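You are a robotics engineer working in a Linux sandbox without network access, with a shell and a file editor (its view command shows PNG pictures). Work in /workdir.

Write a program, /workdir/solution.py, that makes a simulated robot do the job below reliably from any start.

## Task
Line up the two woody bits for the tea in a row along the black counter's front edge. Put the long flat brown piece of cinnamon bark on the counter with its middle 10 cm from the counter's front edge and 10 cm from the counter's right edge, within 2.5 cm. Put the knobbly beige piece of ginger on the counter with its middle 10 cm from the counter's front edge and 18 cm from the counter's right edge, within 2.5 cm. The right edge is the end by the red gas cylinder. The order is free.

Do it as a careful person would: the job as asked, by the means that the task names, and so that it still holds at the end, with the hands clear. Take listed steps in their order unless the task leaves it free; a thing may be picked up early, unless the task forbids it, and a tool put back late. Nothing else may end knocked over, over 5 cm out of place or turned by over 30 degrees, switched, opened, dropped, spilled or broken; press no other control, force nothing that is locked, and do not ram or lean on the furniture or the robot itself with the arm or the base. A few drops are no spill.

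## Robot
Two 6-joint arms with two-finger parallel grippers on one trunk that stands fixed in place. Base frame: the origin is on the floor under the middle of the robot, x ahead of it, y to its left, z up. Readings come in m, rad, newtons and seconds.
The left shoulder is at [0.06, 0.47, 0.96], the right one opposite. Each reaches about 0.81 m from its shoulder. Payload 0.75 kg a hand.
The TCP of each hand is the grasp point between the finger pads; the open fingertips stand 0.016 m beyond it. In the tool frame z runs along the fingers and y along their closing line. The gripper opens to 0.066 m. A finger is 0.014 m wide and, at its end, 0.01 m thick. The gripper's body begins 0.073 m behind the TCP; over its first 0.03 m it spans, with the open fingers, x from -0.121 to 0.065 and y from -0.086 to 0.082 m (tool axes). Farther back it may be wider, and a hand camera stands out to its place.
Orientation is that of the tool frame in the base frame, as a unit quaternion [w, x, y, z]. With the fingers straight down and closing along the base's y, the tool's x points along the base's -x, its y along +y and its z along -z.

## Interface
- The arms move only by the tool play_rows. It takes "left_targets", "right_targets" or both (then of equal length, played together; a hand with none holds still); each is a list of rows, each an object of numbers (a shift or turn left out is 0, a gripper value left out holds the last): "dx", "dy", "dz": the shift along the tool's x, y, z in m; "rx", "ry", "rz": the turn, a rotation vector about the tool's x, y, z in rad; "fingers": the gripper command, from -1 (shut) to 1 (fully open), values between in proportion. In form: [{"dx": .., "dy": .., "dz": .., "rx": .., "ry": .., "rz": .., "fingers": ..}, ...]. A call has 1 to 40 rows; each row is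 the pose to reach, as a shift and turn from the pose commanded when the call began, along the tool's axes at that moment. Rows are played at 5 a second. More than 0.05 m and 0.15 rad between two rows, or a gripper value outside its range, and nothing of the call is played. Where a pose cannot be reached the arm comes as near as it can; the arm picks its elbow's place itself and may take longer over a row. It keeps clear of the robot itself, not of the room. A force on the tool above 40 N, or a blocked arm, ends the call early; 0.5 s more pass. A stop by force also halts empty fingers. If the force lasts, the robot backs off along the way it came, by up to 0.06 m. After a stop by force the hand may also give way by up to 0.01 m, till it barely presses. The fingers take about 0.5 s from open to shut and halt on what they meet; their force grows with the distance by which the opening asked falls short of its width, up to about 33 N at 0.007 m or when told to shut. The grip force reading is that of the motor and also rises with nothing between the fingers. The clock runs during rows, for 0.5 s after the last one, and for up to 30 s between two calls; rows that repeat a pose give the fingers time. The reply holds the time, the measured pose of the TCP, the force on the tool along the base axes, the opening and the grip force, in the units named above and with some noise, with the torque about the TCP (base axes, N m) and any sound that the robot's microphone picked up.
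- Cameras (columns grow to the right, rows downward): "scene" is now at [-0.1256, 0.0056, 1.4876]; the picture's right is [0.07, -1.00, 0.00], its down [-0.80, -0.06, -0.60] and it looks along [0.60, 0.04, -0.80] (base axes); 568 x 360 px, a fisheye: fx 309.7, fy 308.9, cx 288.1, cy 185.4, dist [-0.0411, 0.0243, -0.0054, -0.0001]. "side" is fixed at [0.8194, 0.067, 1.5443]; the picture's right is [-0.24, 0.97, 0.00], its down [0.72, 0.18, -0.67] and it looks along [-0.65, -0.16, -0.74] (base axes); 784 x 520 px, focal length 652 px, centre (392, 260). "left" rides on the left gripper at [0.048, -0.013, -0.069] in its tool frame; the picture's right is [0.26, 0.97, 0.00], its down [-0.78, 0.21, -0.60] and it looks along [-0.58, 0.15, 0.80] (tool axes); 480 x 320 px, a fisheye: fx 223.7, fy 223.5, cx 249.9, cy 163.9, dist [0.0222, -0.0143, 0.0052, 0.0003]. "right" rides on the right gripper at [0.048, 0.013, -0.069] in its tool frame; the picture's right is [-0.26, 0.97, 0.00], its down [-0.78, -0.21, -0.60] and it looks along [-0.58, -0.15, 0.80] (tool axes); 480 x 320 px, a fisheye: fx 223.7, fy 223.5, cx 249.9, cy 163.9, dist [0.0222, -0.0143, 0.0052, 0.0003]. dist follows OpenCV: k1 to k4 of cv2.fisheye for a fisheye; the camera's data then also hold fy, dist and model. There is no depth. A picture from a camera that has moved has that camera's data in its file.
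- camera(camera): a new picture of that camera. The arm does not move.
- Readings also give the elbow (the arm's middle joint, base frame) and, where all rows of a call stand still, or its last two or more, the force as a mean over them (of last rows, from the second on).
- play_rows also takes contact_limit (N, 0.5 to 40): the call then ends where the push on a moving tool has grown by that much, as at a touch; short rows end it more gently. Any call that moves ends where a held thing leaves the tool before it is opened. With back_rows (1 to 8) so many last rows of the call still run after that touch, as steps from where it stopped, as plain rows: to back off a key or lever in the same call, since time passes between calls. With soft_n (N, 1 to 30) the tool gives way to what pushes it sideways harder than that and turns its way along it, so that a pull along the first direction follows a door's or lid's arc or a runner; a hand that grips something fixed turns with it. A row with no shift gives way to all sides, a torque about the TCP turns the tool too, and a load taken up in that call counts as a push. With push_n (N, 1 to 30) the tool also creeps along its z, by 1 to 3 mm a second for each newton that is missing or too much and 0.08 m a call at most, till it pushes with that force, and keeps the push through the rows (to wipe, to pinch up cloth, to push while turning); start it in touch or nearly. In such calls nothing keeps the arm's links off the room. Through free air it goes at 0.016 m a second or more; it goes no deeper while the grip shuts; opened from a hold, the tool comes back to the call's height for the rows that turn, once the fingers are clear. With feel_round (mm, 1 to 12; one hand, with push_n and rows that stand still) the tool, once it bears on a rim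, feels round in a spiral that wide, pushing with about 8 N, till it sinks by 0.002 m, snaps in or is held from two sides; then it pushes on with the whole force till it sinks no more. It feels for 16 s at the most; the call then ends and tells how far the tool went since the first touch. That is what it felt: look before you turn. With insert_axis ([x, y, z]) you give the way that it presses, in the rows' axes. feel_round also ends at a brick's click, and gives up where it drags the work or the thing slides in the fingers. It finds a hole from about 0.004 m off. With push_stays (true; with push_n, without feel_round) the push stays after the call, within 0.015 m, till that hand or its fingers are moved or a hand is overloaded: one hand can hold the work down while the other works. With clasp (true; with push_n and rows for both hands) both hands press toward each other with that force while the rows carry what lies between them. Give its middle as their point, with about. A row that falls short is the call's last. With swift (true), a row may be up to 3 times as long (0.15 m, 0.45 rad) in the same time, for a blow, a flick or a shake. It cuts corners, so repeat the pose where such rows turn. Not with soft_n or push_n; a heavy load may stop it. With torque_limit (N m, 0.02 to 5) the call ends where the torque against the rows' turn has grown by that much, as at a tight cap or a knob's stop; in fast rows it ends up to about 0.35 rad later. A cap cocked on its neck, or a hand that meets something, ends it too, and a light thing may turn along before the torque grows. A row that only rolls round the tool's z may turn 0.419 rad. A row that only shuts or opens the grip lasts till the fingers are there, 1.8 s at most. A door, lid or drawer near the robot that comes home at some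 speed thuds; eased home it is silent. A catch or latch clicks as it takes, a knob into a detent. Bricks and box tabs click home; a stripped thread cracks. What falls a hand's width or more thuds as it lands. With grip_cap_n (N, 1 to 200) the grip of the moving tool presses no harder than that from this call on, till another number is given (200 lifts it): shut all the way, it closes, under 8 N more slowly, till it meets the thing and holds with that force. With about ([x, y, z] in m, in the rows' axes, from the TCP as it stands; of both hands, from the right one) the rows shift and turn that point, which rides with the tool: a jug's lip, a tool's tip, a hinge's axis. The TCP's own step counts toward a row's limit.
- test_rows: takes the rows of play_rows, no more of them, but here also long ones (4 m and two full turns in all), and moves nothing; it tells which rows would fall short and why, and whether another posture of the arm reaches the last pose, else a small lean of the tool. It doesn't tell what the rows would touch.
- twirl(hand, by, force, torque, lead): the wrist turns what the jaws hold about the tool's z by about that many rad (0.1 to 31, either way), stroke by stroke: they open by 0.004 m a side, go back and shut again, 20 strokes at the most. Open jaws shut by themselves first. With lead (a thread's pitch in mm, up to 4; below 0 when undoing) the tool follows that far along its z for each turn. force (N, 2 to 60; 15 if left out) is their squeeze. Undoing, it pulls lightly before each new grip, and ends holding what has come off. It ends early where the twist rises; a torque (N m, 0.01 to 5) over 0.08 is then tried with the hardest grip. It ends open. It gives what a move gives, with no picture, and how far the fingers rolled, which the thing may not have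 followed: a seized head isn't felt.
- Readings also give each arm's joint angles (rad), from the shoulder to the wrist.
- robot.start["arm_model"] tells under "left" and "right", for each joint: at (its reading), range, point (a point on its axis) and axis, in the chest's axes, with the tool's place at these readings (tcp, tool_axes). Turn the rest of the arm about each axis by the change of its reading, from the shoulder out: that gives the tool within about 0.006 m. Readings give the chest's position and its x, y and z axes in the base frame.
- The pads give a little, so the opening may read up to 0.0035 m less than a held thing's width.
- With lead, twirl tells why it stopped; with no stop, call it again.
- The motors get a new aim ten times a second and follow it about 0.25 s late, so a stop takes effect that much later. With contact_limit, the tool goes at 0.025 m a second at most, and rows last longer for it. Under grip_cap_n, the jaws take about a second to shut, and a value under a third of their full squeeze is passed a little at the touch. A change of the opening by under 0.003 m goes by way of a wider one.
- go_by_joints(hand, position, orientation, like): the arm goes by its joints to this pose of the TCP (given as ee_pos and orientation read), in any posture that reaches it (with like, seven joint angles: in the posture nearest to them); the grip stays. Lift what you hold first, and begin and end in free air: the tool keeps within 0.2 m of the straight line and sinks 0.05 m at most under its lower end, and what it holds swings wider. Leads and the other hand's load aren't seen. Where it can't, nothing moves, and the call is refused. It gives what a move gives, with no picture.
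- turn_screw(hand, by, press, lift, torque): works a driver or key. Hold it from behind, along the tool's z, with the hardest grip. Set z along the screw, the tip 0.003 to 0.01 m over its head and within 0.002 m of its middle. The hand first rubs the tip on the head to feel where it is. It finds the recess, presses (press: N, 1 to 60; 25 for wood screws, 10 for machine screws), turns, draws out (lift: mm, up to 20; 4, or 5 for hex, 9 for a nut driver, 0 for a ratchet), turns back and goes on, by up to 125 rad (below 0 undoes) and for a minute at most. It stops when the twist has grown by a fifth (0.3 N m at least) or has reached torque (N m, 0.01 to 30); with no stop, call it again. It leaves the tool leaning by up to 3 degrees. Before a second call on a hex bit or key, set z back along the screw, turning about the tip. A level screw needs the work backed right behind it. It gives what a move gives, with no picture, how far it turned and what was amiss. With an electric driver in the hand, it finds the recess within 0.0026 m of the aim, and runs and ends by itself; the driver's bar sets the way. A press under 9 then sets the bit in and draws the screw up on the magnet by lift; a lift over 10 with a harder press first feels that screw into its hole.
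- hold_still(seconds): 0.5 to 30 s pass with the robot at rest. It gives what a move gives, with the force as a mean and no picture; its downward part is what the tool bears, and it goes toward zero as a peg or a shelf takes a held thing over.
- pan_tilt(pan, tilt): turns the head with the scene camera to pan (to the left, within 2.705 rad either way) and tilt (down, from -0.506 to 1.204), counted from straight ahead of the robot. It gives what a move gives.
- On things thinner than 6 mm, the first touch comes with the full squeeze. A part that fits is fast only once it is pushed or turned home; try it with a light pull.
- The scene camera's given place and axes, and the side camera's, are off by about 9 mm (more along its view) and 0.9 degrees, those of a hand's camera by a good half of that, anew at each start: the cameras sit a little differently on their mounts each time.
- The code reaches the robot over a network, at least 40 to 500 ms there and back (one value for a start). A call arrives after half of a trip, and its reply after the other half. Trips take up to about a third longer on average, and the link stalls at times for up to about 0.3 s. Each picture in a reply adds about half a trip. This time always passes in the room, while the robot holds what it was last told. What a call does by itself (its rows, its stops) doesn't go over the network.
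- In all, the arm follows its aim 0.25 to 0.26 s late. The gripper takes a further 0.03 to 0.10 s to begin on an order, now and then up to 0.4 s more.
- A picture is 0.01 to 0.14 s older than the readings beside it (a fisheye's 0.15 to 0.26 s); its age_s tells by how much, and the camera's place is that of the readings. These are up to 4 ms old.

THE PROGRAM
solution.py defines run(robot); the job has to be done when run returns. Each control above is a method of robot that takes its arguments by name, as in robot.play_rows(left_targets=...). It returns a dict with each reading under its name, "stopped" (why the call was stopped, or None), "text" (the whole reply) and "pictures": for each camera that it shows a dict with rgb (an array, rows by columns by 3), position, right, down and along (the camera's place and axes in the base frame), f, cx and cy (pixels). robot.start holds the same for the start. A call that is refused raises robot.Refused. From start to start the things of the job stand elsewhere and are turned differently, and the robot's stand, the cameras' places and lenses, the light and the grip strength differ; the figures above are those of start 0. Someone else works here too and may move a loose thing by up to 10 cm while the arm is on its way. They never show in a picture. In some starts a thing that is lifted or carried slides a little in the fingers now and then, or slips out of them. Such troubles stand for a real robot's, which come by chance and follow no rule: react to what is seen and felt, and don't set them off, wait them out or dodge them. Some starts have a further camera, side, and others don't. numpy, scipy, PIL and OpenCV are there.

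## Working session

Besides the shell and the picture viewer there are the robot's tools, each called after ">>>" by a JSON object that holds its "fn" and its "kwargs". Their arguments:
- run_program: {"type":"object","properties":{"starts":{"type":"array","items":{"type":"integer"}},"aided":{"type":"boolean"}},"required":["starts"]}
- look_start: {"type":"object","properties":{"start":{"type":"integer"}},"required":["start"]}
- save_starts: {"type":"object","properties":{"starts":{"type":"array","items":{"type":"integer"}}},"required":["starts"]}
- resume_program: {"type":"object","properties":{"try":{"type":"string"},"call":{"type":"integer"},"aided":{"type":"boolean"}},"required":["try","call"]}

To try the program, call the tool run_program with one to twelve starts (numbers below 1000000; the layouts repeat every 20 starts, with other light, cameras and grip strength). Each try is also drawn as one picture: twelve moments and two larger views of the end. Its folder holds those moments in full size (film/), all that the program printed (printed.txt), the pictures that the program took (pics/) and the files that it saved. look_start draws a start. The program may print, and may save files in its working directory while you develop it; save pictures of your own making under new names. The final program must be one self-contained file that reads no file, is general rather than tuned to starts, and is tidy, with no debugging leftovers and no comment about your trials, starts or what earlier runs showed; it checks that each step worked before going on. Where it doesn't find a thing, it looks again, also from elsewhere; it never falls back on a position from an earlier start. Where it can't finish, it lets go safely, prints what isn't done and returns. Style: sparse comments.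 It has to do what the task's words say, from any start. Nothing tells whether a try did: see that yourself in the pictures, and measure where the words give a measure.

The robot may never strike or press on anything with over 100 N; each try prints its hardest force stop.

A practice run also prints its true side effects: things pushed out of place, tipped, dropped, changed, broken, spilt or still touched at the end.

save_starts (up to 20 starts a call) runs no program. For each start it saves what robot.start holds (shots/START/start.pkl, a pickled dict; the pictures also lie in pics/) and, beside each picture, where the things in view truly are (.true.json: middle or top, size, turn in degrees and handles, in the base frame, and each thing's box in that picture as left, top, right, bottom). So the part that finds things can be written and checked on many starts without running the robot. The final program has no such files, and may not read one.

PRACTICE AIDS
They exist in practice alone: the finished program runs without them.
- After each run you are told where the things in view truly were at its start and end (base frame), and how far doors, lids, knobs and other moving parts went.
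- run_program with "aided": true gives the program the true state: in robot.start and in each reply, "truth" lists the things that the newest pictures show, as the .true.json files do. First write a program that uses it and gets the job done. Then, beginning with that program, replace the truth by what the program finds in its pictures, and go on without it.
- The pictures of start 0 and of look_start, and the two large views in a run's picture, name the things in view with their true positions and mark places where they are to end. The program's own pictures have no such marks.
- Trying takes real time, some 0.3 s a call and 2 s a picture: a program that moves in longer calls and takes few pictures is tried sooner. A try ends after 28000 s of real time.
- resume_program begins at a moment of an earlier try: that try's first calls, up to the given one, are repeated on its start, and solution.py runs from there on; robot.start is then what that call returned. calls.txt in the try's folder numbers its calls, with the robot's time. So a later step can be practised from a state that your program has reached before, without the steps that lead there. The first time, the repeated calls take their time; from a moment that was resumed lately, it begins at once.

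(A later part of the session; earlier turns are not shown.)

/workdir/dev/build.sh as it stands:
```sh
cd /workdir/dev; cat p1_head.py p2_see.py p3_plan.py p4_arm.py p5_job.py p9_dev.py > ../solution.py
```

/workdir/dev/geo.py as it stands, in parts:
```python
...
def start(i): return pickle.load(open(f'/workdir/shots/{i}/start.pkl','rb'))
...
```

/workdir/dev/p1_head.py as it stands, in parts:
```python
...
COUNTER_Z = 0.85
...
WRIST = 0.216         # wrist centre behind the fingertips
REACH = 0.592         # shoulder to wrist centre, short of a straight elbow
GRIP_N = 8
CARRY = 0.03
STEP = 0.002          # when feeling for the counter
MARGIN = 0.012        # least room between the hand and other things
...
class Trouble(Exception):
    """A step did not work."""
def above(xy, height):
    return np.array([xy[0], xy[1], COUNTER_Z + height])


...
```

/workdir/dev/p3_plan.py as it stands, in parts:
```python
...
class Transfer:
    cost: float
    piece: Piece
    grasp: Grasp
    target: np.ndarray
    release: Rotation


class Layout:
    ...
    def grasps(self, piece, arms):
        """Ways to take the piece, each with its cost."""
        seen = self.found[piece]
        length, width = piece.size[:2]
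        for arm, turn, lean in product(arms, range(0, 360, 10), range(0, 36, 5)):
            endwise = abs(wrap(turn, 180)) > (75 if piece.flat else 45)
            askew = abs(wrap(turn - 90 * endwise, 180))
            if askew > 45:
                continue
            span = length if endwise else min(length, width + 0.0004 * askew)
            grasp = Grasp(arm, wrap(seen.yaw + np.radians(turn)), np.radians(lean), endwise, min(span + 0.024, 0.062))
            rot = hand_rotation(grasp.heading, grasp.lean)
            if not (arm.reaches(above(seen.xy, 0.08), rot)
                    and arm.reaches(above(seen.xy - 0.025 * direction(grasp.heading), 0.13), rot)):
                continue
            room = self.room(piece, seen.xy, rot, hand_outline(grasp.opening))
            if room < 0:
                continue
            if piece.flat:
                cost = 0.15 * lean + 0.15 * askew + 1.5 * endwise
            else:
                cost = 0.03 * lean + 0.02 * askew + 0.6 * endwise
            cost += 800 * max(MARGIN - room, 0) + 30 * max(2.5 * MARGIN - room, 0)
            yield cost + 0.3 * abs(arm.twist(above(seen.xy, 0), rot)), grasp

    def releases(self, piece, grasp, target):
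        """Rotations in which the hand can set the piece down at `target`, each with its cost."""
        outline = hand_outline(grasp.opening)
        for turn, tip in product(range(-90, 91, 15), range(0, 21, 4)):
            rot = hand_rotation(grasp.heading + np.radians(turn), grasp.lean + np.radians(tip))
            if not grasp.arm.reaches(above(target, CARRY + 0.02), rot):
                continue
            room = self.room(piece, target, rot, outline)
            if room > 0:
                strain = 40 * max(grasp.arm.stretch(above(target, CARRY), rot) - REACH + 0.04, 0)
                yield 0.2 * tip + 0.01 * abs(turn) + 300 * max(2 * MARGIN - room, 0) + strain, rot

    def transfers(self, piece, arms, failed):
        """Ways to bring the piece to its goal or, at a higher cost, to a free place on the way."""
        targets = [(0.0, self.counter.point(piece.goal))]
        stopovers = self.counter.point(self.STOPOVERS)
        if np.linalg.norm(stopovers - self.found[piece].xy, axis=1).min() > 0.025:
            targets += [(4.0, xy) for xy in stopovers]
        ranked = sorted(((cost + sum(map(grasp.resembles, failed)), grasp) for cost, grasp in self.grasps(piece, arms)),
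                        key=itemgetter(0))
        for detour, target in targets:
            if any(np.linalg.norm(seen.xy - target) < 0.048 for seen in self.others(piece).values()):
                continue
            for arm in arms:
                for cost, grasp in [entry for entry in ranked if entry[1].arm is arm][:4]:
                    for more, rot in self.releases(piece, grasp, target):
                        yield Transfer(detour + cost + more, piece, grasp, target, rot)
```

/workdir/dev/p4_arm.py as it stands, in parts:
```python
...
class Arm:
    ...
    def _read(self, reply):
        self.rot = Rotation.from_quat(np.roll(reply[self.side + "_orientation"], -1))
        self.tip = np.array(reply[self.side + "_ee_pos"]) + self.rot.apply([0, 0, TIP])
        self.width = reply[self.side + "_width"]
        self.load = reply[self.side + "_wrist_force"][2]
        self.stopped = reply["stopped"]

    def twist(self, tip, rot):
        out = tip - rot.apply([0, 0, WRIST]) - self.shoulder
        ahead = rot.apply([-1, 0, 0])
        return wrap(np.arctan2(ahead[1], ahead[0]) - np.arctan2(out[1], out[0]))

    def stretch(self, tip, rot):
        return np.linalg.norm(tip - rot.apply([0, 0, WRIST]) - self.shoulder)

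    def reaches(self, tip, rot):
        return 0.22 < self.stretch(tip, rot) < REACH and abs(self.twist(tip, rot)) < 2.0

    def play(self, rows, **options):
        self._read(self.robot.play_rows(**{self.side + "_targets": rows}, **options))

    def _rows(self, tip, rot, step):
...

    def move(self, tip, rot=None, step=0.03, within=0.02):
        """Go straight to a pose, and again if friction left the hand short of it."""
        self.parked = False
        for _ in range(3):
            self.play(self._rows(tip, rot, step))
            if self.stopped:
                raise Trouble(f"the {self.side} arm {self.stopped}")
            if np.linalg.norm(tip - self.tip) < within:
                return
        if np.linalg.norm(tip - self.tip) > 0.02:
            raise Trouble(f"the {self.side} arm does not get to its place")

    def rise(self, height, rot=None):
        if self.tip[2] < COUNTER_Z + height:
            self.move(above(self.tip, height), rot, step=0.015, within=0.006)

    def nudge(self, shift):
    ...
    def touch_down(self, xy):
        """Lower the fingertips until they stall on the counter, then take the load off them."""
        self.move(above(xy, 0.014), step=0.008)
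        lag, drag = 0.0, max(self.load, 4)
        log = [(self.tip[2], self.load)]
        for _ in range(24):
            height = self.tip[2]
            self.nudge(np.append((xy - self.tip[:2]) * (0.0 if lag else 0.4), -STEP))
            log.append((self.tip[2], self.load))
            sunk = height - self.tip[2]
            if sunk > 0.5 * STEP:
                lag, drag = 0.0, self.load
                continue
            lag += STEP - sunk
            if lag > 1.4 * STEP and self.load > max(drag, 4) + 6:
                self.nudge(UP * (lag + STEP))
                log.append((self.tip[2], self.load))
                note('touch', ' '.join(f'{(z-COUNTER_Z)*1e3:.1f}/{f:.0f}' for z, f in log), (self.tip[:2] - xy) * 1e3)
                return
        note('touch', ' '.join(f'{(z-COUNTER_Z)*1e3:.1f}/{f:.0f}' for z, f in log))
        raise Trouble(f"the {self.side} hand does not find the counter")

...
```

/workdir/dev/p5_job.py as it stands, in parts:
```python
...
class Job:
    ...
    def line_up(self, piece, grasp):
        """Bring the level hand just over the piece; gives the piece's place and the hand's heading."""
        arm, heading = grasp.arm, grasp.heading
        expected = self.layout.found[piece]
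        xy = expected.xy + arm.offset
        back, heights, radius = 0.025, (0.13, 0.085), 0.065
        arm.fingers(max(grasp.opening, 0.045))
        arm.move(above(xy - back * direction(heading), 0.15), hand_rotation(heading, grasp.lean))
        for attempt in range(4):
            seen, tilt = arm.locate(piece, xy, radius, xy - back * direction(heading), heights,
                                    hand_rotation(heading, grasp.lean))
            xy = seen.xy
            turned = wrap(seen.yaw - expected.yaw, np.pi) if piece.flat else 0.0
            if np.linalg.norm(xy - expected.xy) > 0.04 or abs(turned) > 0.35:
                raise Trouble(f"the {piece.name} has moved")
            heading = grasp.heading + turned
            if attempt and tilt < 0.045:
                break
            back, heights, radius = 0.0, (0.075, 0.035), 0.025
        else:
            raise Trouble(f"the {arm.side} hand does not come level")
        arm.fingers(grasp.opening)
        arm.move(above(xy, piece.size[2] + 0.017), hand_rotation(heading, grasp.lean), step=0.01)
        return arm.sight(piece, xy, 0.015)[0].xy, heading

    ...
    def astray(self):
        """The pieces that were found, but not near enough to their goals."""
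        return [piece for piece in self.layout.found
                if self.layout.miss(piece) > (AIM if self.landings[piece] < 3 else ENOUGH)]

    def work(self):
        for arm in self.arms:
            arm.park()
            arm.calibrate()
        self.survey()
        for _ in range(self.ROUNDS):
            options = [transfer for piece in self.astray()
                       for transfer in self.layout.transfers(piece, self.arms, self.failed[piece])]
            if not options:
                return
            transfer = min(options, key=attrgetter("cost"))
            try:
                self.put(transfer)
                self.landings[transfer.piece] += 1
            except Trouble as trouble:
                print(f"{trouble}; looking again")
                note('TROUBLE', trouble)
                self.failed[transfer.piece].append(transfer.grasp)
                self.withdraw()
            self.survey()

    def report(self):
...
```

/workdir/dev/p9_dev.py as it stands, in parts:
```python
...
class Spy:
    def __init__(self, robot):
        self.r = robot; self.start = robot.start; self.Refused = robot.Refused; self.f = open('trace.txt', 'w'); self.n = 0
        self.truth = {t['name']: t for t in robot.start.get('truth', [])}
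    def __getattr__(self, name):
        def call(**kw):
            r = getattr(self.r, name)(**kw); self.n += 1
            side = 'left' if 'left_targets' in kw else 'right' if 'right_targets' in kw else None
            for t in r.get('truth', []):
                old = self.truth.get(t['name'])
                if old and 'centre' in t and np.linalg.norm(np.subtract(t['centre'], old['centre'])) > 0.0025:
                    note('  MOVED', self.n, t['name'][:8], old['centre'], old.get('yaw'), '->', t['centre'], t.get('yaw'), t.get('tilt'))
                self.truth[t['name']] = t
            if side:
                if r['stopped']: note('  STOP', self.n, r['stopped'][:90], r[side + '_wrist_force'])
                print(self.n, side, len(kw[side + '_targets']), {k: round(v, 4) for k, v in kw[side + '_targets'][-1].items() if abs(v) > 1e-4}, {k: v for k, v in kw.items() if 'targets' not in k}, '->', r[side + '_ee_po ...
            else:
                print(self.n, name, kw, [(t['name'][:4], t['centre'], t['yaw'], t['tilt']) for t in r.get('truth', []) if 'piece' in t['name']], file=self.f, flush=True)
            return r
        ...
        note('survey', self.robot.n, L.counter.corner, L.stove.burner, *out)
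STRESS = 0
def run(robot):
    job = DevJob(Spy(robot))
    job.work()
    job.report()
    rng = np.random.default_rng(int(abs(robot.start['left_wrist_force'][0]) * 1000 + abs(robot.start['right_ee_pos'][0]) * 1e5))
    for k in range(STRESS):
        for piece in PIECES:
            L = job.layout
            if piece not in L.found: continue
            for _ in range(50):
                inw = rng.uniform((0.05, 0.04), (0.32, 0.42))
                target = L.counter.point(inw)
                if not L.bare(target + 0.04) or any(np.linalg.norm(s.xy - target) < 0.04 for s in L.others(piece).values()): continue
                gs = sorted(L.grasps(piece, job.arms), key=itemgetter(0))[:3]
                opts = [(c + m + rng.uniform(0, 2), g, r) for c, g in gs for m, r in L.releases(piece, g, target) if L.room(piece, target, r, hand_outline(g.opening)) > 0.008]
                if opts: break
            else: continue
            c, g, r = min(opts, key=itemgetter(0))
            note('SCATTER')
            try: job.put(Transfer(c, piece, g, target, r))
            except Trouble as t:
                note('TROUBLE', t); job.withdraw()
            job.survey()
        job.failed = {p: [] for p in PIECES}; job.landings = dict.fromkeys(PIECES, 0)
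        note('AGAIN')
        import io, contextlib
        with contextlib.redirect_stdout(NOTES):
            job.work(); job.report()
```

```bash
cd /workdir/runs; for s in 7 13 14 17; do echo == $s; grep -v '^tilt' 011_start$s/notes.txt; done
```

```text
== 7
survey 9 [ 0.236  -0.1278] [0.3652 0.4503] cinnamon 0.1355 0.3522 yaw 107 s13 err -0.5 11.2 ; ginger 0.1616 0.1513 yaw -180 s24 err 2.6 6.3 ;
grasp ginger left [0.4455 5.    ] wide cost 0.4372 room 0.0457 to [0.1  0.18] [ 0.4455 -5.    ]
  STOP 26 stopped in row 3 (left hand): the force on the tool passed its limit at 40 N (the readings [1.9, -2.5, 0.7]
TROUBLE the left arm stopped in row 3 (left hand): the force on the tool passed its limit at 40 N (the readings are from after the stop); the commanded pose is now the measured one
survey 39 [ 0.236  -0.1278] [0.3649 0.4503] cinnamon 0.1358 0.3518 yaw 108 s13 err -0.2 10.8 ; ginger 0.1616 0.1515 yaw -180 s25 err 2.6 6.5 ;
grasp ginger left [-29.6353   5.    ] wide cost 0.8755 room 0.043 to [0.1  0.18] [-29.6353  -5.    ]
touch 19.2/6 16.1/6 12.7/6 8.7/5 8.5/7 8.0/4 6.6/6 3.2/6 2.1/11 2.0/13 2.0/15 2.0/17 2.1/9 [-0.1217 -0.6438]
down [ 0.4069 -0.0121  0.8521] -0.0026 -0.0003
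  MOVED 67 ginger p [0.409, -0.005, 0.857] -11.0 -> [0.407, -0.008, 0.857] -14.0 2
shut [ 0.4037 -0.0134  0.8517] 0.0204 [ 0.0023 -0.0295]
  MOVED 68 ginger p [0.407, -0.008, 0.857] -14.0 -> [0.406, -0.005, 0.859] -15.0 2
  MOVED 69 ginger p [0.406, -0.005, 0.859] -15.0 -> [0.407, -0.005, 0.878] -24.0 3
  MOVED 70 ginger p [0.407, -0.005, 0.878] -24.0 -> [0.408, -0.007, 0.888] -24.0 3
  MOVED 71 ginger p [0.408, -0.007, 0.888] -24.0 -> [0.353, 0.024, 0.873] -23.0 4
  MOVED 72 ginger p [0.353, 0.024, 0.873] -23.0 -> [0.349, 0.022, 0.886] -23.0 3
  MOVED 73 ginger p [0.349, 0.022, 0.886] -23.0 -> [0.349, 0.021, 0.879] -22.0 3
  MOVED 84 ginger p [0.35, 0.021, 0.868] -22.0 -> [0.349, 0.023, 0.865] -22.0 3
touch 24.4/2 23.4/3 22.9/4 22.5/4 22.2/3 21.7/3 20.4/4 17.7/4 17.2/5 15.6/4 13.4/5 10.4/4 10.2/4 8.3/5 7.9/5 7.2/5 6.0/6 3.6/4 2.2/10 2.1/14 2.1/16 2.1/17 2.3/4 [ 0.7474 -1.0784]
placed [0.3469 0.017  0.8523] [0.3462 0.0181] 0.0191
survey 104 [ 0.236  -0.1278] [0.3644 0.4494] cinnamon 0.1356 0.3520 yaw 108 s14 err -0.4 11.0 ; ginger 0.1031 0.1772 yaw 171 s27 err 2.1 5.2 ;
grasp cinnamon left [17.5658 20.    ] end cost 6.2119 room 0.0142 to [0.1 0.1] [-72.4342 -20.    ]
TROUBLE the cinnamon has moved
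survey 117 [ 0.236  -0.1278] [0.3653 0.4508] cinnamon 0.1356 0.3520 yaw 109 s13 err -0.4 11.0 ; ginger 0.1033 0.1772 yaw 172 s26 err 2.3 5.2 ;
grasp cinnamon left [18.668 20.   ] end cost 7.2296 room 0.0139 to [0.1 0.1] [-71.332 -20.   ]
TROUBLE the cinnamon has moved
survey 130 [ 0.236  -0.1278] [0.3644 0.449 ] cinnamon 0.1354 0.3522 yaw 108 s13 err -0.6 11.2 ; ginger 0.1032 0.1772 yaw 171 s26 err 2.2 5.2 ;
grasp cinnamon left [17.813 20.   ] end cost 8.219 room 0.0141 to [0.1 0.1] [-72.187 -20.   ]
TROUBLE the cinnamon has moved
survey 143 [ 0.236  -0.1278] [0.366  0.4502] cinnamon 0.1355 0.3519 yaw 108 s13 err -0.5 10.9 ; ginger 0.1031 0.1772 yaw 170 s26 err 2.1 5.2 ;
grasp cinnamon left [ 7.8091 10.    ] end cost 9.0264 room 0.0132 to [0.1 0.1] [-67.1909 -10.    ]
touch 14.7/6 12.3/7 9.5/5 8.5/5 5.9/6 4.4/10 4.4/10 4.4/13 4.4/16 4.5/5 [0.9046 0.7488]
down [0.394  0.1871 0.8545] -0.004 -0.0009
touch 19.1/-0 16.7/0 15.9/0 14.8/0 13.9/0 13.3/2 12.9/2 12.7/4 12.3/5 10.9/5 9.2/6 6.5/5 5.7/5 5.3/5 4.3/9 4.3/14 4.4/-0 [ 0.1319 -1.1693]
down [0.3902 0.1847 0.8544] -0.0003 0.0003
shut [0.3891 0.1858 0.8543] 0.0411 [ 0.0055 -0.0347]
  MOVED 189 cinnamon [0.385, 0.192, 0.852] -78.0 -> [0.382, 0.195, 0.853] -78.0 3
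  MOVED 190 cinnamon [0.382, 0.195, 0.853] -78.0 -> [0.38, 0.196, 0.869] -79.0 4
  MOVED 191 cinnamon [0.38, 0.196, 0.869] -79.0 -> [0.382, 0.194, 0.878] -79.0 4
  MOVED 192 cinnamon [0.382, 0.194, 0.878] -79.0 -> [0.352, 0.19, 0.883] -79.0 4
  MOVED 193 cinnamon [0.352, 0.19, 0.883] -79.0 -> [0.342, -0.059, 0.894] -153.0 1
  MOVED 194 cinnamon [0.342, -0.059, 0.894] -153.0 -> [0.342, -0.062, 0.883] -154.0 2
  MOVED 195 cinnamon [0.342, -0.062, 0.883] -154.0 -> [0.347, -0.062, 0.87] -154.0 1
  MOVED 196 cinnamon [0.347, -0.062, 0.87] -154.0 -> [0.346, -0.061, 0.865] -154.0 2
  MOVED 197 cinnamon [0.346, -0.061, 0.865] -154.0 -> [0.346, -0.061, 0.862] -154.0 2
  MOVED 199 cinnamon [0.346, -0.061, 0.861] -154.0 -> [0.346, -0.06, 0.857] -154.0 2
touch 18.6/6 13.6/4 10.1/6 9.7/6 5.1/5 4.2/6 2.5/6 -0.4/8 -0.4/12 -0.4/11 -0.4/14 -0.4/15 -0.1/1 [0.476  0.6796]
placed [ 0.3459 -0.067   0.8499] [ 0.3454 -0.0676] 0.0406
survey 216 [ 0.236  -0.1278] [0.3645 0.4494] cinnamon 0.1008 0.0948 yaw -155 s15 err 5.8 3.8 ; ginger 0.1030 0.1774 yaw 173 s26 err 2.0 5.4 ;
== 13
survey 9 [ 0.2604 -0.191 ] [0.3522 0.4334] cinnamon 0.1283 0.3773 yaw 111 s16 err -3.7 0.3 ; ginger 0.1606 0.1453 yaw 149 s24 err -0.4 3.3 ;
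grasp ginger right [59.3127  5.    ] end cost 0.844 room 0.0287 to [0.1  0.18] [59.3127 -5.    ]
touch 16.2/6 13.6/5 11.9/5 9.9/6 6.1/5 3.3/2 2.2/4 2.2/6 2.1/10 2.2/-0 [-0.4308 -1.3023]
down [ 0.4086 -0.0537  0.8522] 0.0008 0.0006
shut [ 0.4087 -0.0536  0.8522] 0.0264 [-0.0154 -0.0037]
  MOVED 36 ginger p [0.41, -0.059, 0.858] 152.0 -> [0.409, -0.06, 0.871] 152.0 2
  MOVED 37 ginger p [0.409, -0.06, 0.871] 152.0 -> [0.41, -0.058, 0.884] 152.0 2
  MOVED 38 ginger p [0.41, -0.058, 0.884] 152.0 -> [0.354, -0.022, 0.886] 152.0 1
  MOVED 39 ginger p [0.354, -0.022, 0.886] 152.0 -> [0.351, -0.022, 0.874] 152.0 1
  MOVED 51 ginger p [0.352, -0.021, 0.865] 152.0 -> [0.351, -0.022, 0.862] 152.0 2
touch 19.9/0 18.9/0 18.1/1 18.0/2 17.3/2 16.6/2 14.6/2 13.8/3 12.5/2 11.9/4 11.4/3 10.3/4 7.1/4 6.2/3 5.7/5 4.7/4 2.7/6 2.6/11 2.6/14 2.6/4 [0.4729 0.7142]
placed [ 0.3486 -0.0168  0.8526] [ 0.3482 -0.0175] 0.0264
survey 67 [ 0.2604 -0.191 ] [0.3514 0.4334] cinnamon 0.1285 0.3773 yaw 111 s16 err -3.5 0.3 ; ginger 0.1015 0.1788 yaw 153 s30 err -0.5 0.8 ;
grasp cinnamon left [20.6235 25.    ] end cost 7.3887 room 0.013 to [0.1 0.1] [-69.3765 -25.    ]
touch 13.9/7 12.3/6 10.5/7 6.5/5 4.8/5 2.9/5 2.2/7 1.9/11 1.9/14 1.8/3 [0.5511 0.2015]
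down [0.3896 0.1919 0.8518] -0.0005 -0.0006
  MOVED 92 cinnamon [0.382, 0.177, 0.852] -70.0 -> [0.382, 0.181, 0.852] -72.0 0
shut [0.3891 0.1939 0.8515] 0.0412 [-0.0111  0.0059]
  MOVED 93 cinnamon [0.382, 0.181, 0.852] -72.0 -> [0.38, 0.183, 0.852] -72.0 1
  MOVED 94 cinnamon [0.38, 0.183, 0.852] -72.0 -> [0.379, 0.186, 0.872] -72.0 1
  MOVED 95 cinnamon [0.379, 0.186, 0.872] -72.0 -> [0.381, 0.183, 0.88] -72.0 1
  MOVED 96 cinnamon [0.381, 0.183, 0.88] -72.0 -> [0.354, 0.175, 0.885] -72.0 1
  MOVED 97 cinnamon [0.354, 0.175, 0.885] -72.0 -> [0.345, -0.094, 0.891] -160.0 3
  MOVED 98 cinnamon [0.345, -0.094, 0.891] -160.0 -> [0.345, -0.096, 0.88] -161.0 2
  MOVED 99 cinnamon [0.345, -0.096, 0.88] -161.0 -> [0.348, -0.099, 0.87] -161.0 3
  MOVED 100 cinnamon [0.348, -0.099, 0.87] -161.0 -> [0.347, -0.098, 0.865] -161.0 3
  MOVED 101 cinnamon [0.347, -0.098, 0.865] -161.0 -> [0.347, -0.097, 0.862] -161.0 3
  MOVED 102 cinnamon [0.347, -0.097, 0.862] -161.0 -> [0.346, -0.096, 0.859] -161.0 2
touch 19.6/6 15.4/5 12.4/5 9.3/4 8.5/5 6.9/5 5.6/6 4.0/5 2.5/3 2.4/4 2.2/7 2.2/10 2.1/1 [ 0.511 -0.849]
placed [ 0.3535 -0.0925  0.8521] [ 0.353  -0.0916] 0.0412
survey 121 [ 0.2604 -0.191 ] [0.3517 0.433 ] cinnamon 0.1015 0.1055 yaw -163 s19 err 5.5 1.5 ; ginger 0.1013 0.1788 yaw 154 s30 err -0.7 0.8 ;
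== 14
survey 9 [ 0.2086 -0.1957] [0.3706 0.4399] cinnamon 0.0988 0.1807 yaw 111 s23 err 3.8 4.7 ; ginger 0.1703 0.0598 yaw 143 s31 err 5.3 3.8 ;
grasp cinnamon right [111.0538   0.    ] wide cost 0.2606 room 0.0365 to [0.1 0.1] [111.0538   0.    ]
touch 13.3/2 12.2/4 11.0/5 10.0/6 7.9/6 5.1/6 2.6/5 1.8/6 1.1/11 1.1/11 1.2/4 [0.4914 0.7026]
down [ 0.293  -0.0135  0.8512] -0.0005 0.0009
shut [ 0.2904 -0.0142  0.851 ] 0.0064 [-0.0165  0.0016]
  MOVED 37 cinnamon [0.293, -0.027, 0.852] -70.0 -> [0.292, -0.03, 0.864] -70.0 4
  MOVED 38 cinnamon [0.292, -0.03, 0.864] -70.0 -> [0.293, -0.027, 0.881] -70.0 4
  MOVED 39 cinnamon [0.293, -0.027, 0.881] -70.0 -> [0.295, -0.1, 0.887] -71.0 1
  MOVED 40 cinnamon [0.295, -0.1, 0.887] -71.0 -> [0.295, -0.104, 0.872] -71.0 2
  MOVED 52 cinnamon [0.296, -0.105, 0.86] -71.0 -> [0.296, -0.105, 0.857] -71.0 3
touch 21.6/1 20.5/2 20.0/2 19.6/4 18.7/4 16.9/4 15.9/6 15.1/6 14.0/5 12.6/6 10.9/6 9.1/6 7.0/7 5.3/7 3.2/6 1.8/10 1.7/15 1.6/19 1.7/6 [0.1657 0.3036]
placed [ 0.2929 -0.0942  0.8517] [ 0.2927 -0.0945] 0.0064
survey 67 [ 0.2097 -0.1952] [0.3693 0.4391] cinnamon 0.0983 0.0988 yaw 109 s21 err 2.3 3.8 ; ginger 0.1690 0.0592 yaw 144 s31 err 4.0 3.2 ;
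grasp ginger right [-35.7988   0.    ] wide cost 0.4293 room 0.0513 to [0.1  0.18] [-35.7988   0.    ]
touch 14.4/7 12.2/6 10.1/6 8.3/6 5.2/7 3.1/6 1.1/6 0.5/12 0.4/13 0.5/7 [0.0643 0.2257]
down [ 0.3641 -0.1377  0.8505] 0.0009 0.0
shut [ 0.3642 -0.1372  0.8505] 0.0212 [-0.0142 -0.0009]
  MOVED 93 ginger p [0.365, -0.144, 0.857] 156.0 -> [0.363, -0.147, 0.857] 156.0 1
  MOVED 94 ginger p [0.363, -0.147, 0.857] 156.0 -> [0.36, -0.15, 0.874] 156.0 3
  MOVED 95 ginger p [0.36, -0.15, 0.874] 156.0 -> [0.363, -0.147, 0.886] 156.0 3
  MOVED 96 ginger p [0.363, -0.147, 0.886] 156.0 -> [0.3, -0.022, 0.905] 157.0 2
  MOVED 97 ginger p [0.3, -0.022, 0.905] 157.0 -> [0.298, -0.023, 0.887] 157.0 1
  MOVED 98 ginger p [0.298, -0.023, 0.887] 157.0 -> [0.3, -0.021, 0.873] 157.0 0
  MOVED 99 ginger p [0.3, -0.021, 0.873] 157.0 -> [0.299, -0.022, 0.87] 157.0 0
touch 17.3/6 14.1/6 12.5/6 10.6/6 8.7/6 7.6/6 5.0/5 3.6/6 1.3/7 1.2/12 1.1/16 1.2/4 [0.3653 0.0118]
placed [ 0.2965 -0.0163  0.8512] [ 0.2961 -0.0163] 0.0211
survey 118 [ 0.2086 -0.1952] [0.37   0.4387] cinnamon 0.0995 0.0985 yaw 110 s21 err 3.5 3.5 ; ginger 0.1023 0.1790 yaw 151 s30 err 3.3 3.0 ;
== 17
survey 9 [ 0.202 -0.148] [0.367 0.436] cinnamon 0.0829 0.4153 yaw 110 s26 err -2.1 3.3 ; ginger 0.1961 0.2246 yaw 122 s37 err 0.1 1.6 ;
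grasp ginger right [101.784  30.   ] wide cost 1.6208 room 0.0282 to [0.1  0.18] [101.784 -30.   ]
touch 19.0/2 18.9/3 17.9/5 16.8/4 16.7/5 15.1/6 12.5/4 11.2/6 8.7/10 8.6/11 8.6/12 8.5/15 8.5/15 8.5/17 8.7/2 [ 1.2681 -0.5016]
down [0.4001 0.0739 0.8587] -0.0058 0.0025
touch 8.8/7 8.7/6 8.7/6 8.7/8 8.6/10 8.5/11 8.4/13 8.4/14 9.0/-1 [-1.5614 -0.085 ]
down [0.3972 0.0677 0.859 ] -0.0004 -0.0017
  MOVED 52 ginger p [0.396, 0.073, 0.857] -68.0 -> [0.393, 0.072, 0.857] -70.0 0
shut [0.3984 0.0657 0.8586] 0.0194 [ 0.0009 -0.0089]
  MOVED 53 ginger p [0.393, 0.072, 0.857] -70.0 -> [0.393, 0.072, 0.862] -70.0 1
  MOVED 54 ginger p [0.393, 0.072, 0.862] -70.0 -> [0.392, 0.071, 0.869] -70.0 2
  MOVED 55 ginger p [0.392, 0.071, 0.869] -70.0 -> [0.393, 0.072, 0.879] -71.0 1
  MOVED 56 ginger p [0.393, 0.072, 0.879] -71.0 -> [0.302, 0.074, 0.873] -70.0 1
  MOVED 57 ginger p [0.302, 0.074, 0.873] -70.0 -> [0.295, 0.033, 0.882] -70.0 1
  MOVED 58 ginger p [0.295, 0.033, 0.882] -70.0 -> [0.298, 0.03, 0.875] -70.0 2
  MOVED 68 ginger p [0.298, 0.03, 0.867] -70.0 -> [0.298, 0.029, 0.864] -70.0 3
touch 25.9/2 25.3/2 25.3/3 23.8/4 23.5/4 22.7/5 22.4/5 21.5/6 20.0/6 17.7/6 15.1/6 12.8/6 10.9/6 9.1/5 8.2/6 8.2/8 8.0/9 7.9/12 7.9/3 [0.9867 1.6293]
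placed [0.3037 0.0251 0.8579] [0.3028 0.0234] 0.0194
survey 85 [ 0.2031 -0.1484] [0.3674 0.4352] cinnamon 0.0834 0.4153 yaw 110 s25 err -1.6 3.3 ; ginger 0.0981 0.1824 yaw 113 s42 err 0.1 1.4 ;
grasp cinnamon left [-69.6426  10.    ] wide cost 2.031 room 0.0178 to [0.1 0.1] [-69.6426 -10.    ]
touch 13.7/8 11.7/7 9.4/8 7.8/8 6.0/8 4.5/8 1.6/7 0.1/7 0.1/19 0.0/27 0.0/5 [-0.009  -0.6719]
down [0.285  0.2672 0.85  ] 0.0017 0.0013
  MOVED 111 cinnamon [0.285, 0.262, 0.852] -70.0 -> [0.281, 0.261, 0.852] -69.0 0
shut [0.2813 0.2663 0.8499] 0.0072 [0.0014 0.0006]
  MOVED 112 cinnamon [0.281, 0.261, 0.852] -69.0 -> [0.279, 0.265, 0.852] -70.0 0
  MOVED 113 cinnamon [0.279, 0.265, 0.852] -70.0 -> [0.278, 0.266, 0.879] -70.0 1
  MOVED 114 cinnamon [0.278, 0.266, 0.879] -70.0 -> [0.308, -0.054, 0.896] -71.0 2
  MOVED 115 cinnamon [0.308, -0.054, 0.896] -71.0 -> [0.301, -0.057, 0.887] -71.0 2
  MOVED 116 cinnamon [0.301, -0.057, 0.887] -71.0 -> [0.301, -0.057, 0.869] -72.0 2
  MOVED 117 cinnamon [0.301, -0.057, 0.869] -72.0 -> [0.3, -0.056, 0.865] -72.0 2
touch 15.1/6 11.3/6 10.5/7 7.8/4 6.8/6 5.0/5 3.4/5 1.4/6 -1.3/6 -1.8/8 -1.9/11 -1.9/15 -1.8/1 [-0.564  -0.3627]
placed [ 0.3035 -0.0478  0.8482] [ 0.3041 -0.0475] 0.0073
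survey 138 [ 0.202 -0.148] [0.3663 0.4361] cinnamon 0.1026 0.0977 yaw 108 s23 err 2.6 3.7 ; ginger 0.0981 0.1827 yaw 119 s42 err 0.1 1.7 ;
```

```bash
cd /workdir/runs; sed -n 10,28p 011_start7/trace.txt | grep -v camera | cut -c1-220; grep tilt 011_start7/notes.txt; sed -n 36,43p 011_start17/trace.txt | cut -c1-200;  grep tilt 011_start17/notes.txt; python - <<'E'
import pickle
s=pickle.load(open('/workdir/shots/7/start.pkl','rb'))
m=s['arm_model']['left']
for k in m: print(k,m[k])
E
```

```text
10 left 3 {'fingers': 0.3636} {} -> [0.398, 0.338, 1.1158] [9.3, -8.1, 5.2] 0.045 0.1 None
11 left 13 {'dx': 0.0959, 'dy': -0.3195, 'dz': 0.039, 'rx': -0.0037, 'ry': 0.8659, 'rz': -0.0008} {} -> [0.3738, 0.0227, 1.0195] [-17.1, 27.9, -12.7] 0.045 0.1 None
12 left 3 {'dx': 0.0003, 'dy': -0.0047, 'dz': 0.0236, 'rx': 0.0033, 'ry': 0.0148, 'rz': -0.0059} {} -> [0.3751, 0.0151, 1.001] [1.7, -3.2, 6.6] 0.045 0.1 None
14 left 4 {'dx': 0.0044, 'dy': 0.0002, 'dz': 0.0499, 'rx': -0.0064, 'ry': 0.0007, 'rz': -0.0015} {} -> [0.3757, 0.0146, 0.9387] [11.7, -17.7, 5.4] 0.045 0.1 None
16 left 3 {'dx': -0.0224, 'dy': -0.0197, 'dz': -0.0006, 'rx': 0.0163, 'ry': -0.1362, 'rz': -0.0075} {} -> [0.397, -0.0022, 0.9488] [-11.7, 19.8, -4.5] 0.045 0.0 None
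18 left 4 {'dx': 0.0101, 'dy': 0.0003, 'dz': 0.0471, 'rx': -0.0091, 'ry': 0.0002, 'rz': 0.0053} {} -> [0.3984, -0.0046, 0.9028] [-9.9, 16.2, -0.7] 0.045 0.0 None
20 left 3 {'dx': -0.0088, 'dy': -0.0044, 'dz': -0.0366, 'rx': -0.013, 'ry': -0.0355, 'rz': 0.0078} {} -> [0.398, -0.008, 0.9377] [-16.5, 30.6, -5.9] 0.045 0.1 None
22 left 3 {'dx': 0.0092, 'dy': -0.0004, 'dz': 0.0361, 'rx': 0.0063, 'ry': -0.0114, 'rz': 0.0014} {} -> [0.4006, -0.0105, 0.9029] [6.1, -8.6, 6.7] 0.045 0.1 None
24 left 3 {'dx': -0.015, 'dy': -0.0038, 'dz': -0.0351, 'rx': -0.0703, 'ry': 0.0796, 'rz': 0.0027} {} -> [0.4016, -0.0138, 0.9321] [-8.0, 12.0, -0.5] 0.045 0.0 None
26 left 3 {'dx': 0.006, 'dy': -0.0021, 'dz': 0.0308, 'rx': -0.0099, 'ry': 0.0112, 'rz': 0.0006} {} -> [0.4, -0.0111, 0.8769] [1.9, -2.5, 0.7] 0.045 0.0 stopped in row 3 (left hand): the force on the tool passed its limit
27 left 3 {'fingers': 0.6061} {} -> [0.4, -0.0111, 0.8768] [0.8, -2.8, 0.4] 0.0526 0.2 None
28 left 3 {'fingers': 0.8364} {} -> [0.4, -0.0111, 0.8768] [1.1, -2.0, 0.7] 0.0607 0.1 None
tilt [-0.0987  7.048 ] [[ 0.4014 -0.0051] yaw -173 23x12 h0.57 s72] [0.3769 0.0149 0.9227]
tilt [-0.3782  2.6116] [[ 0.4031 -0.0086] yaw 170 22x16 h0.57 s61] [ 0.4019 -0.0047  0.8872]
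tilt [-3.7627 -4.0702] [[ 0.4088 -0.0132] yaw 170 22x17 h0.57 s67] [ 0.4048 -0.0104  0.8875]
tilt [2.4618 1.0262] [[ 0.4032 -0.0088] yaw 160 24x16 h0.58 s58] [0.3815 0.0285 0.9339]
tilt [-0.959   0.9517] [[ 0.4061 -0.0114] yaw 169 22x16 h0.57 s62] [ 0.4031 -0.0086  0.8827]
tilt [-2.5147 -2.9932] [[0.3939 0.1782] yaw 103 41x8 h0.35 s52] [0.3633 0.1786 0.9356]
tilt [ 0.4857 -0.201 ] [[0.3947 0.1801] yaw 105 40x9 h0.35 s59] [0.3617 0.1795 0.9351]
tilt [0.0547 0.4731] [[0.394  0.1801] yaw 106 41x9 h0.35 s56] [0.361  0.1782 0.9356]
tilt [-0.4681  0.4087] [[0.3904 0.1818] yaw 105 40x8 h0.35 s56] [0.3622 0.1825 0.9352]
tilt [ 0.5313 -1.3291] [[0.3926 0.1851] yaw 104 40x8 h0.36 s51] [0.3908 0.1796 0.8912]
36 right 2 {'dx': 0.001, 'dy': -0.0001, 'dz': 0.0017} {} -> [0.4033, 0.0663, 0.8722] [11.2, 8.6, 17.4] 0.0499 0.0 None
37 right 3 {'dx': -0.0061, 'dy': 0.0007, 'dz': -0.0101} {} -> [0.4026, 0.066, 0.8724] [-7.7, -10.2, 2.5] 0.0512 0.0 None
38 camera {'camera': 'right'} [('cinn', [0.285, 0.262, 0.852], -70.0, 0), ('ging', [0.396, 0.073, 0.857], -68.0, 0)]
39 right 3 {'dx': -0.0115, 'dy': 0.0014, 'dz': -0.019} {} -> [0.3997, 0.0636, 0.8802] [-11.9, -16.3, -4.0] 0.0509 0.1 None
40 right 3 {'dx': -0.0092, 'dy': -0.0024, 'dz': -0.0119} {} -> [0.4029, 0.0678, 0.9076] [-23.0, -25.8, -3.6] 0.0509 0.1 None
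41 right 2 {'dx': 0.0079, 'dy': -0.0003, 'dz': 0.0103} {} -> [0.4031, 0.0671, 0.897] [6.6, 7.9, 4.4] 0.0509 0.1 None
42 right 4 {'dx': 0.0154, 'dy': 0.0019, 'dz': 0.0134} {} -> [0.4005, 0.0619, 0.8725] [18.3, 21.0, 6.7] 0.0509 0.1 None
43 right 2 {'dx': 0.0017, 'dy': -0.0004, 'dz': 0.0013} {} -> [0.4004, 0.0617, 0.8724] [18.8, 21.9, 6.5] 0.0513 0.1 None
tilt [ 1.011 -3.394] [[0.3988 0.0759] yaw 91 23x19 h0.63 s69] [0.4027 0.0525 0.9212]
tilt [-0.9648 -0.4038] [[0.3987 0.0736] yaw 85 26x18 h0.65 s53] [0.3998 0.077  0.89  ]
tilt [-2.8328 -2.8194] [[0.2842 0.2687] yaw 112 43x9 h0.37 s54] [0.2778 0.2873 0.9346]
tilt [0.874 1.451] [[0.2832 0.2699] yaw 112 47x9 h0.36 s60] [0.2849 0.2698 0.89  ]
at [0.86062, 0.02094, 0.0, 1.36956, 0.0007, 1.76296, 0.858]
range [[-3.05433, 3.05433], [-1.81514, 1.22173], [0.0, 0.0], [0.03491, 3.10669], [-3.05433, 3.05433], [-1.8326, 2.19911], [-3.05433, 3.05433]]
point [[0.06, 0.47, -0.0481], [0.06, 0.47, 0.0], [0.06, 0.47, 0.0], [0.1029, 0.4201, 0.2987], [0.2312, 0.2709, 0.3345], [0.2953, 0.1963, 0.3525], [0.2945, 0.1972, 0.2477]]
axis [[0.0, 0.0, -1.0], [0.7583, 0.6519, 0.0], [0.0, 0.0, 0.0], [0.7583, 0.6519, 0.0], [-0.6414, 0.746, -0.1792], [0.7584, 0.6518, -0.0007], [0.0083, -0.0085, 0.9999]]
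slides [False, False, False, False, False, False, False]
tcp [0.2938, 0.198, 0.1527]
tool_axes [[-1.0, 0.002, 0.0075], [0.0021, 1.0, 0.0085], [-0.0075, 0.0085, -0.9999]]
```

```bash
cd /workdir/dev; python - <<'E'
def sub(f, a, b, n=1):
    s=open(f).read(); assert s.count(a)>=1, (f,a); open(f,'w').write(s.replace(a,b))
sub('p1_head.py','CARRY = 0.03\n','CARRY = 0.035\n')
sub('p1_head.py','''REACH = 0.592         # shoulder to wrist centre, short of a straight elbow
''','''REACH = 0.592         # shoulder to wrist centre, short of a straight elbow
EASY_REACH = 0.545    # farther out, friction makes the arm lurch
''')
sub('p3_plan.py','''            yield cost + 0.3 * abs(arm.twist(above(seen.xy, 0), rot)), grasp''','''            yield cost + arm.strain(above(seen.xy, 0.06), rot), grasp''')
sub('p3_plan.py','''                strain = 40 * max(grasp.arm.stretch(above(target, CARRY), rot) - REACH + 0.04, 0)
''','''                strain = grasp.arm.strain(above(target, CARRY), rot)
''')
sub('p4_arm.py','''    def reaches(self''','''    def strain(self, tip, rot):
        return 70 * max(self.stretch(tip, rot) - EASY_REACH, 0) + 0.3 * abs(self.twist(tip, rot))

    def reaches(self''')
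s=open('p4_arm.py').read()
a=s.index("    def move("); b=s.index("    def rise(")
s=s[:a]+'''    def move(self, tip, rot=None, step=0.03, within=0.02):
        """Go straight to a pose, in stages where it nears the counter, and again if friction left the hand short."""
        self.parked = False
        while COUNTER_Z + 0.55 * min(self.tip[2] - COUNTER_Z, 0.12) > tip[2]:
            height = self.tip[2]
            self.play(self._rows(above(tip, 0.6 * (height - COUNTER_Z)), rot, step))
            if self.tip[2] > height - 0.001:
                break
        for _ in range(3):
            self.play(self._rows(tip, rot, step))
            if np.linalg.norm(tip - self.tip) < within:
                return
        if np.linalg.norm(tip - self.tip) > 0.025:
            raise Trouble(f"the {self.side} arm does not get to its place")

'''+s[b:]
s=s.replace('''        self._read(self.robot.play_rows(**{self.side + "_targets": rows}, **options))
''','''        reply = self.robot.play_rows(**{self.side + "_targets": rows}, **options)
        self._read(reply)
        if reply["stopped"]:
            raise Trouble(reply["stopped"])
''')
s=s.replace('''        self.stopped = reply["stopped"]
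''','')
s=s.replace('''        if self.stopped:
            raise Trouble(f"the {self.side} arm {self.stopped}")
''','')
s=s.replace("self.move(above(xy, 0.014), step=0.008)","self.move(above(xy, 0.018), step=0.008)")
s=s.replace("        for _ in range(24):\n            height = self.tip[2]\n","        for _ in range(40):\n            height = self.tip[2]\n            if height < COUNTER_Z - 0.02:\n                break\n")
open('p4_arm.py','w').write(s)
sub('p5_job.py','''            if np.linalg.norm(xy - expected.xy) > 0.04 or abs(turned) > 0.35:
                raise''','''            shift = xy - expected.xy - arm.offset
            if np.linalg.norm(shift) > 0.042 or abs(turned) > 0.35:
                arm.offset = arm.offset + 0.25 * shift
                raise''')
s=open('p5_job.py').read()
a=s.index("            options = [transfer for"); b=s.index("            try:\n                self.put")
s=s[:a]+'''            transfer = self.choose()
            if transfer is None:
                return
'''+s[b:]
s=s.replace('''    def work(self):''','''    def choose(self):
        """The first piece that can go straight to its goal, or else any that can be moved."""
        best = [min(self.layout.transfers(piece, self.arms, self.failed[piece]), key=attrgetter("cost"), default=None)
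                for piece in self.astray()]
        return min(filter(None, best), key=attrgetter("detour"), default=None)

    def work(self):''')
open('p5_job.py','w').write(s)
sub('p3_plan.py','''    cost: float
    piece''','''    cost: float
    detour: bool
    piece''')
sub('p3_plan.py','targets = [(0.0, self','targets = [(False, self')
sub('p3_plan.py','[(4.0, xy) for','[(True, xy) for')
sub('p3_plan.py','Transfer(detour + cost + more, piece','Transfer(4 * detour + cost + more, detour, piece')
sub('p9_dev.py','Transfer(c, piece','Transfer(c, True, piece')
sub('p9_dev.py','''old['centre'])) > 0.0025:''','''old['centre'])) > 0.005 and not (self.job and any(a.holding for a in self.job.arms) and not r.get('stopped')):''')
sub('p9_dev.py',"self.n = 0\n","self.n = 0; self.job = None\n")
sub('p9_dev.py',"    job.work()\n    job.report()\n    rng","    job.robot.job = job\n    job.work()\n    job.report()\n    rng")
sub('p9_dev.py',"STRESS = 0","STRESS = 3")
E
bash build.sh; python -c "import sys; sys.path.insert(0,'/workdir'); import os; os.chdir('/tmp'); import solution"
cat > summ.py <<'E'
import sys,glob,re,numpy as np
errs={'cinnamon':[],'ginger':[]}; verbose='-v' in sys.argv
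tot={}
for d in sorted(x for p in sys.argv[1:] if p[0]!='-' for x in glob.glob(f'/workdir/runs/{p}_start*')):
    try: L=open(d+'/notes.txt').read().split('\n')
    except: continue
    out=[];cur=None;maxf=0;e={'cinnamon':[],'ginger':[]}
    for l in L:
        w=l.split()
        if not w: continue
        if w[0]=='survey':
            for m in re.finditer(r'(cinnamon|ginger) (\S+) (\S+) yaw (\S+) s(\S+) err (\S+) (\S+)',l):
                if abs(float(m[2])-.1)<.03 and abs(float(m[3])-(.1 if m[1][0]=='c' else .18))<.03: e[m[1]].append((float(m[6]),float(m[7])))
            if l.count(';')<2: out.append('\n   MISSING '+l+'\n  ')
        elif w[0]=='grasp':
            m=re.match(r'grasp (\w)\w+ (\w)\w+ \[\s*(\S+)\s+(\S+)\s*\] (\w+) cost (\S+)',l)
            cur=[m[1],m[5],float(m[4]),0]; out.append(f'{m[1]}{m[2].upper()}{m[5][0]}{float(m[4]):.0f}')
        elif w[0]=='down': cur[3]+=1; out[-1]+=("'" if cur[3]>1 else '')
        elif w[0]=='touch': maxf=max(maxf,max(float(x.split('/')[1]) for x in w if '/' in x))
        elif w[0]=='shut': out[-1]+='(%.0f)'%(1e3*float(re.search(r'\] (\S+) \[',l)[1]))
        elif w[0]=='placed': tot.setdefault((cur[0],cur[1],cur[2]>12),[0,0])[0]+=1
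        elif w[0]=='TROUBLE': out.append('\n   '+l[:110]+'\n  '); tot.setdefault((cur[0],cur[1],cur[2]>12),[0,0])[1]+=1
        elif w[0] in('MOVED','STOP'): out.append('\n   '+l.strip()[:150]+'\n  ')
        elif w[0]=='AGAIN': out.append('>')
        elif w[0]=='Not': out.append('\n   '+l+'\n  ')
        elif w[0]=='The': out.append(w[3])
    for k in e:
        if e[k]: errs[k].append(np.mean(e[k],0))
    print(d.split('/')[-1],f'F{maxf:.0f}',re.sub(r'\n\s*\n','\n',' '.join(out)))
for k,v in errs.items():
    if v: print(k,'goal err mean',np.round(np.mean(v,0),1),'sd',np.round(np.std(v,0),1),'max',np.round(np.abs(v).max(0),1),len(v))
print(tot)
E
```

```text
(no output)
```

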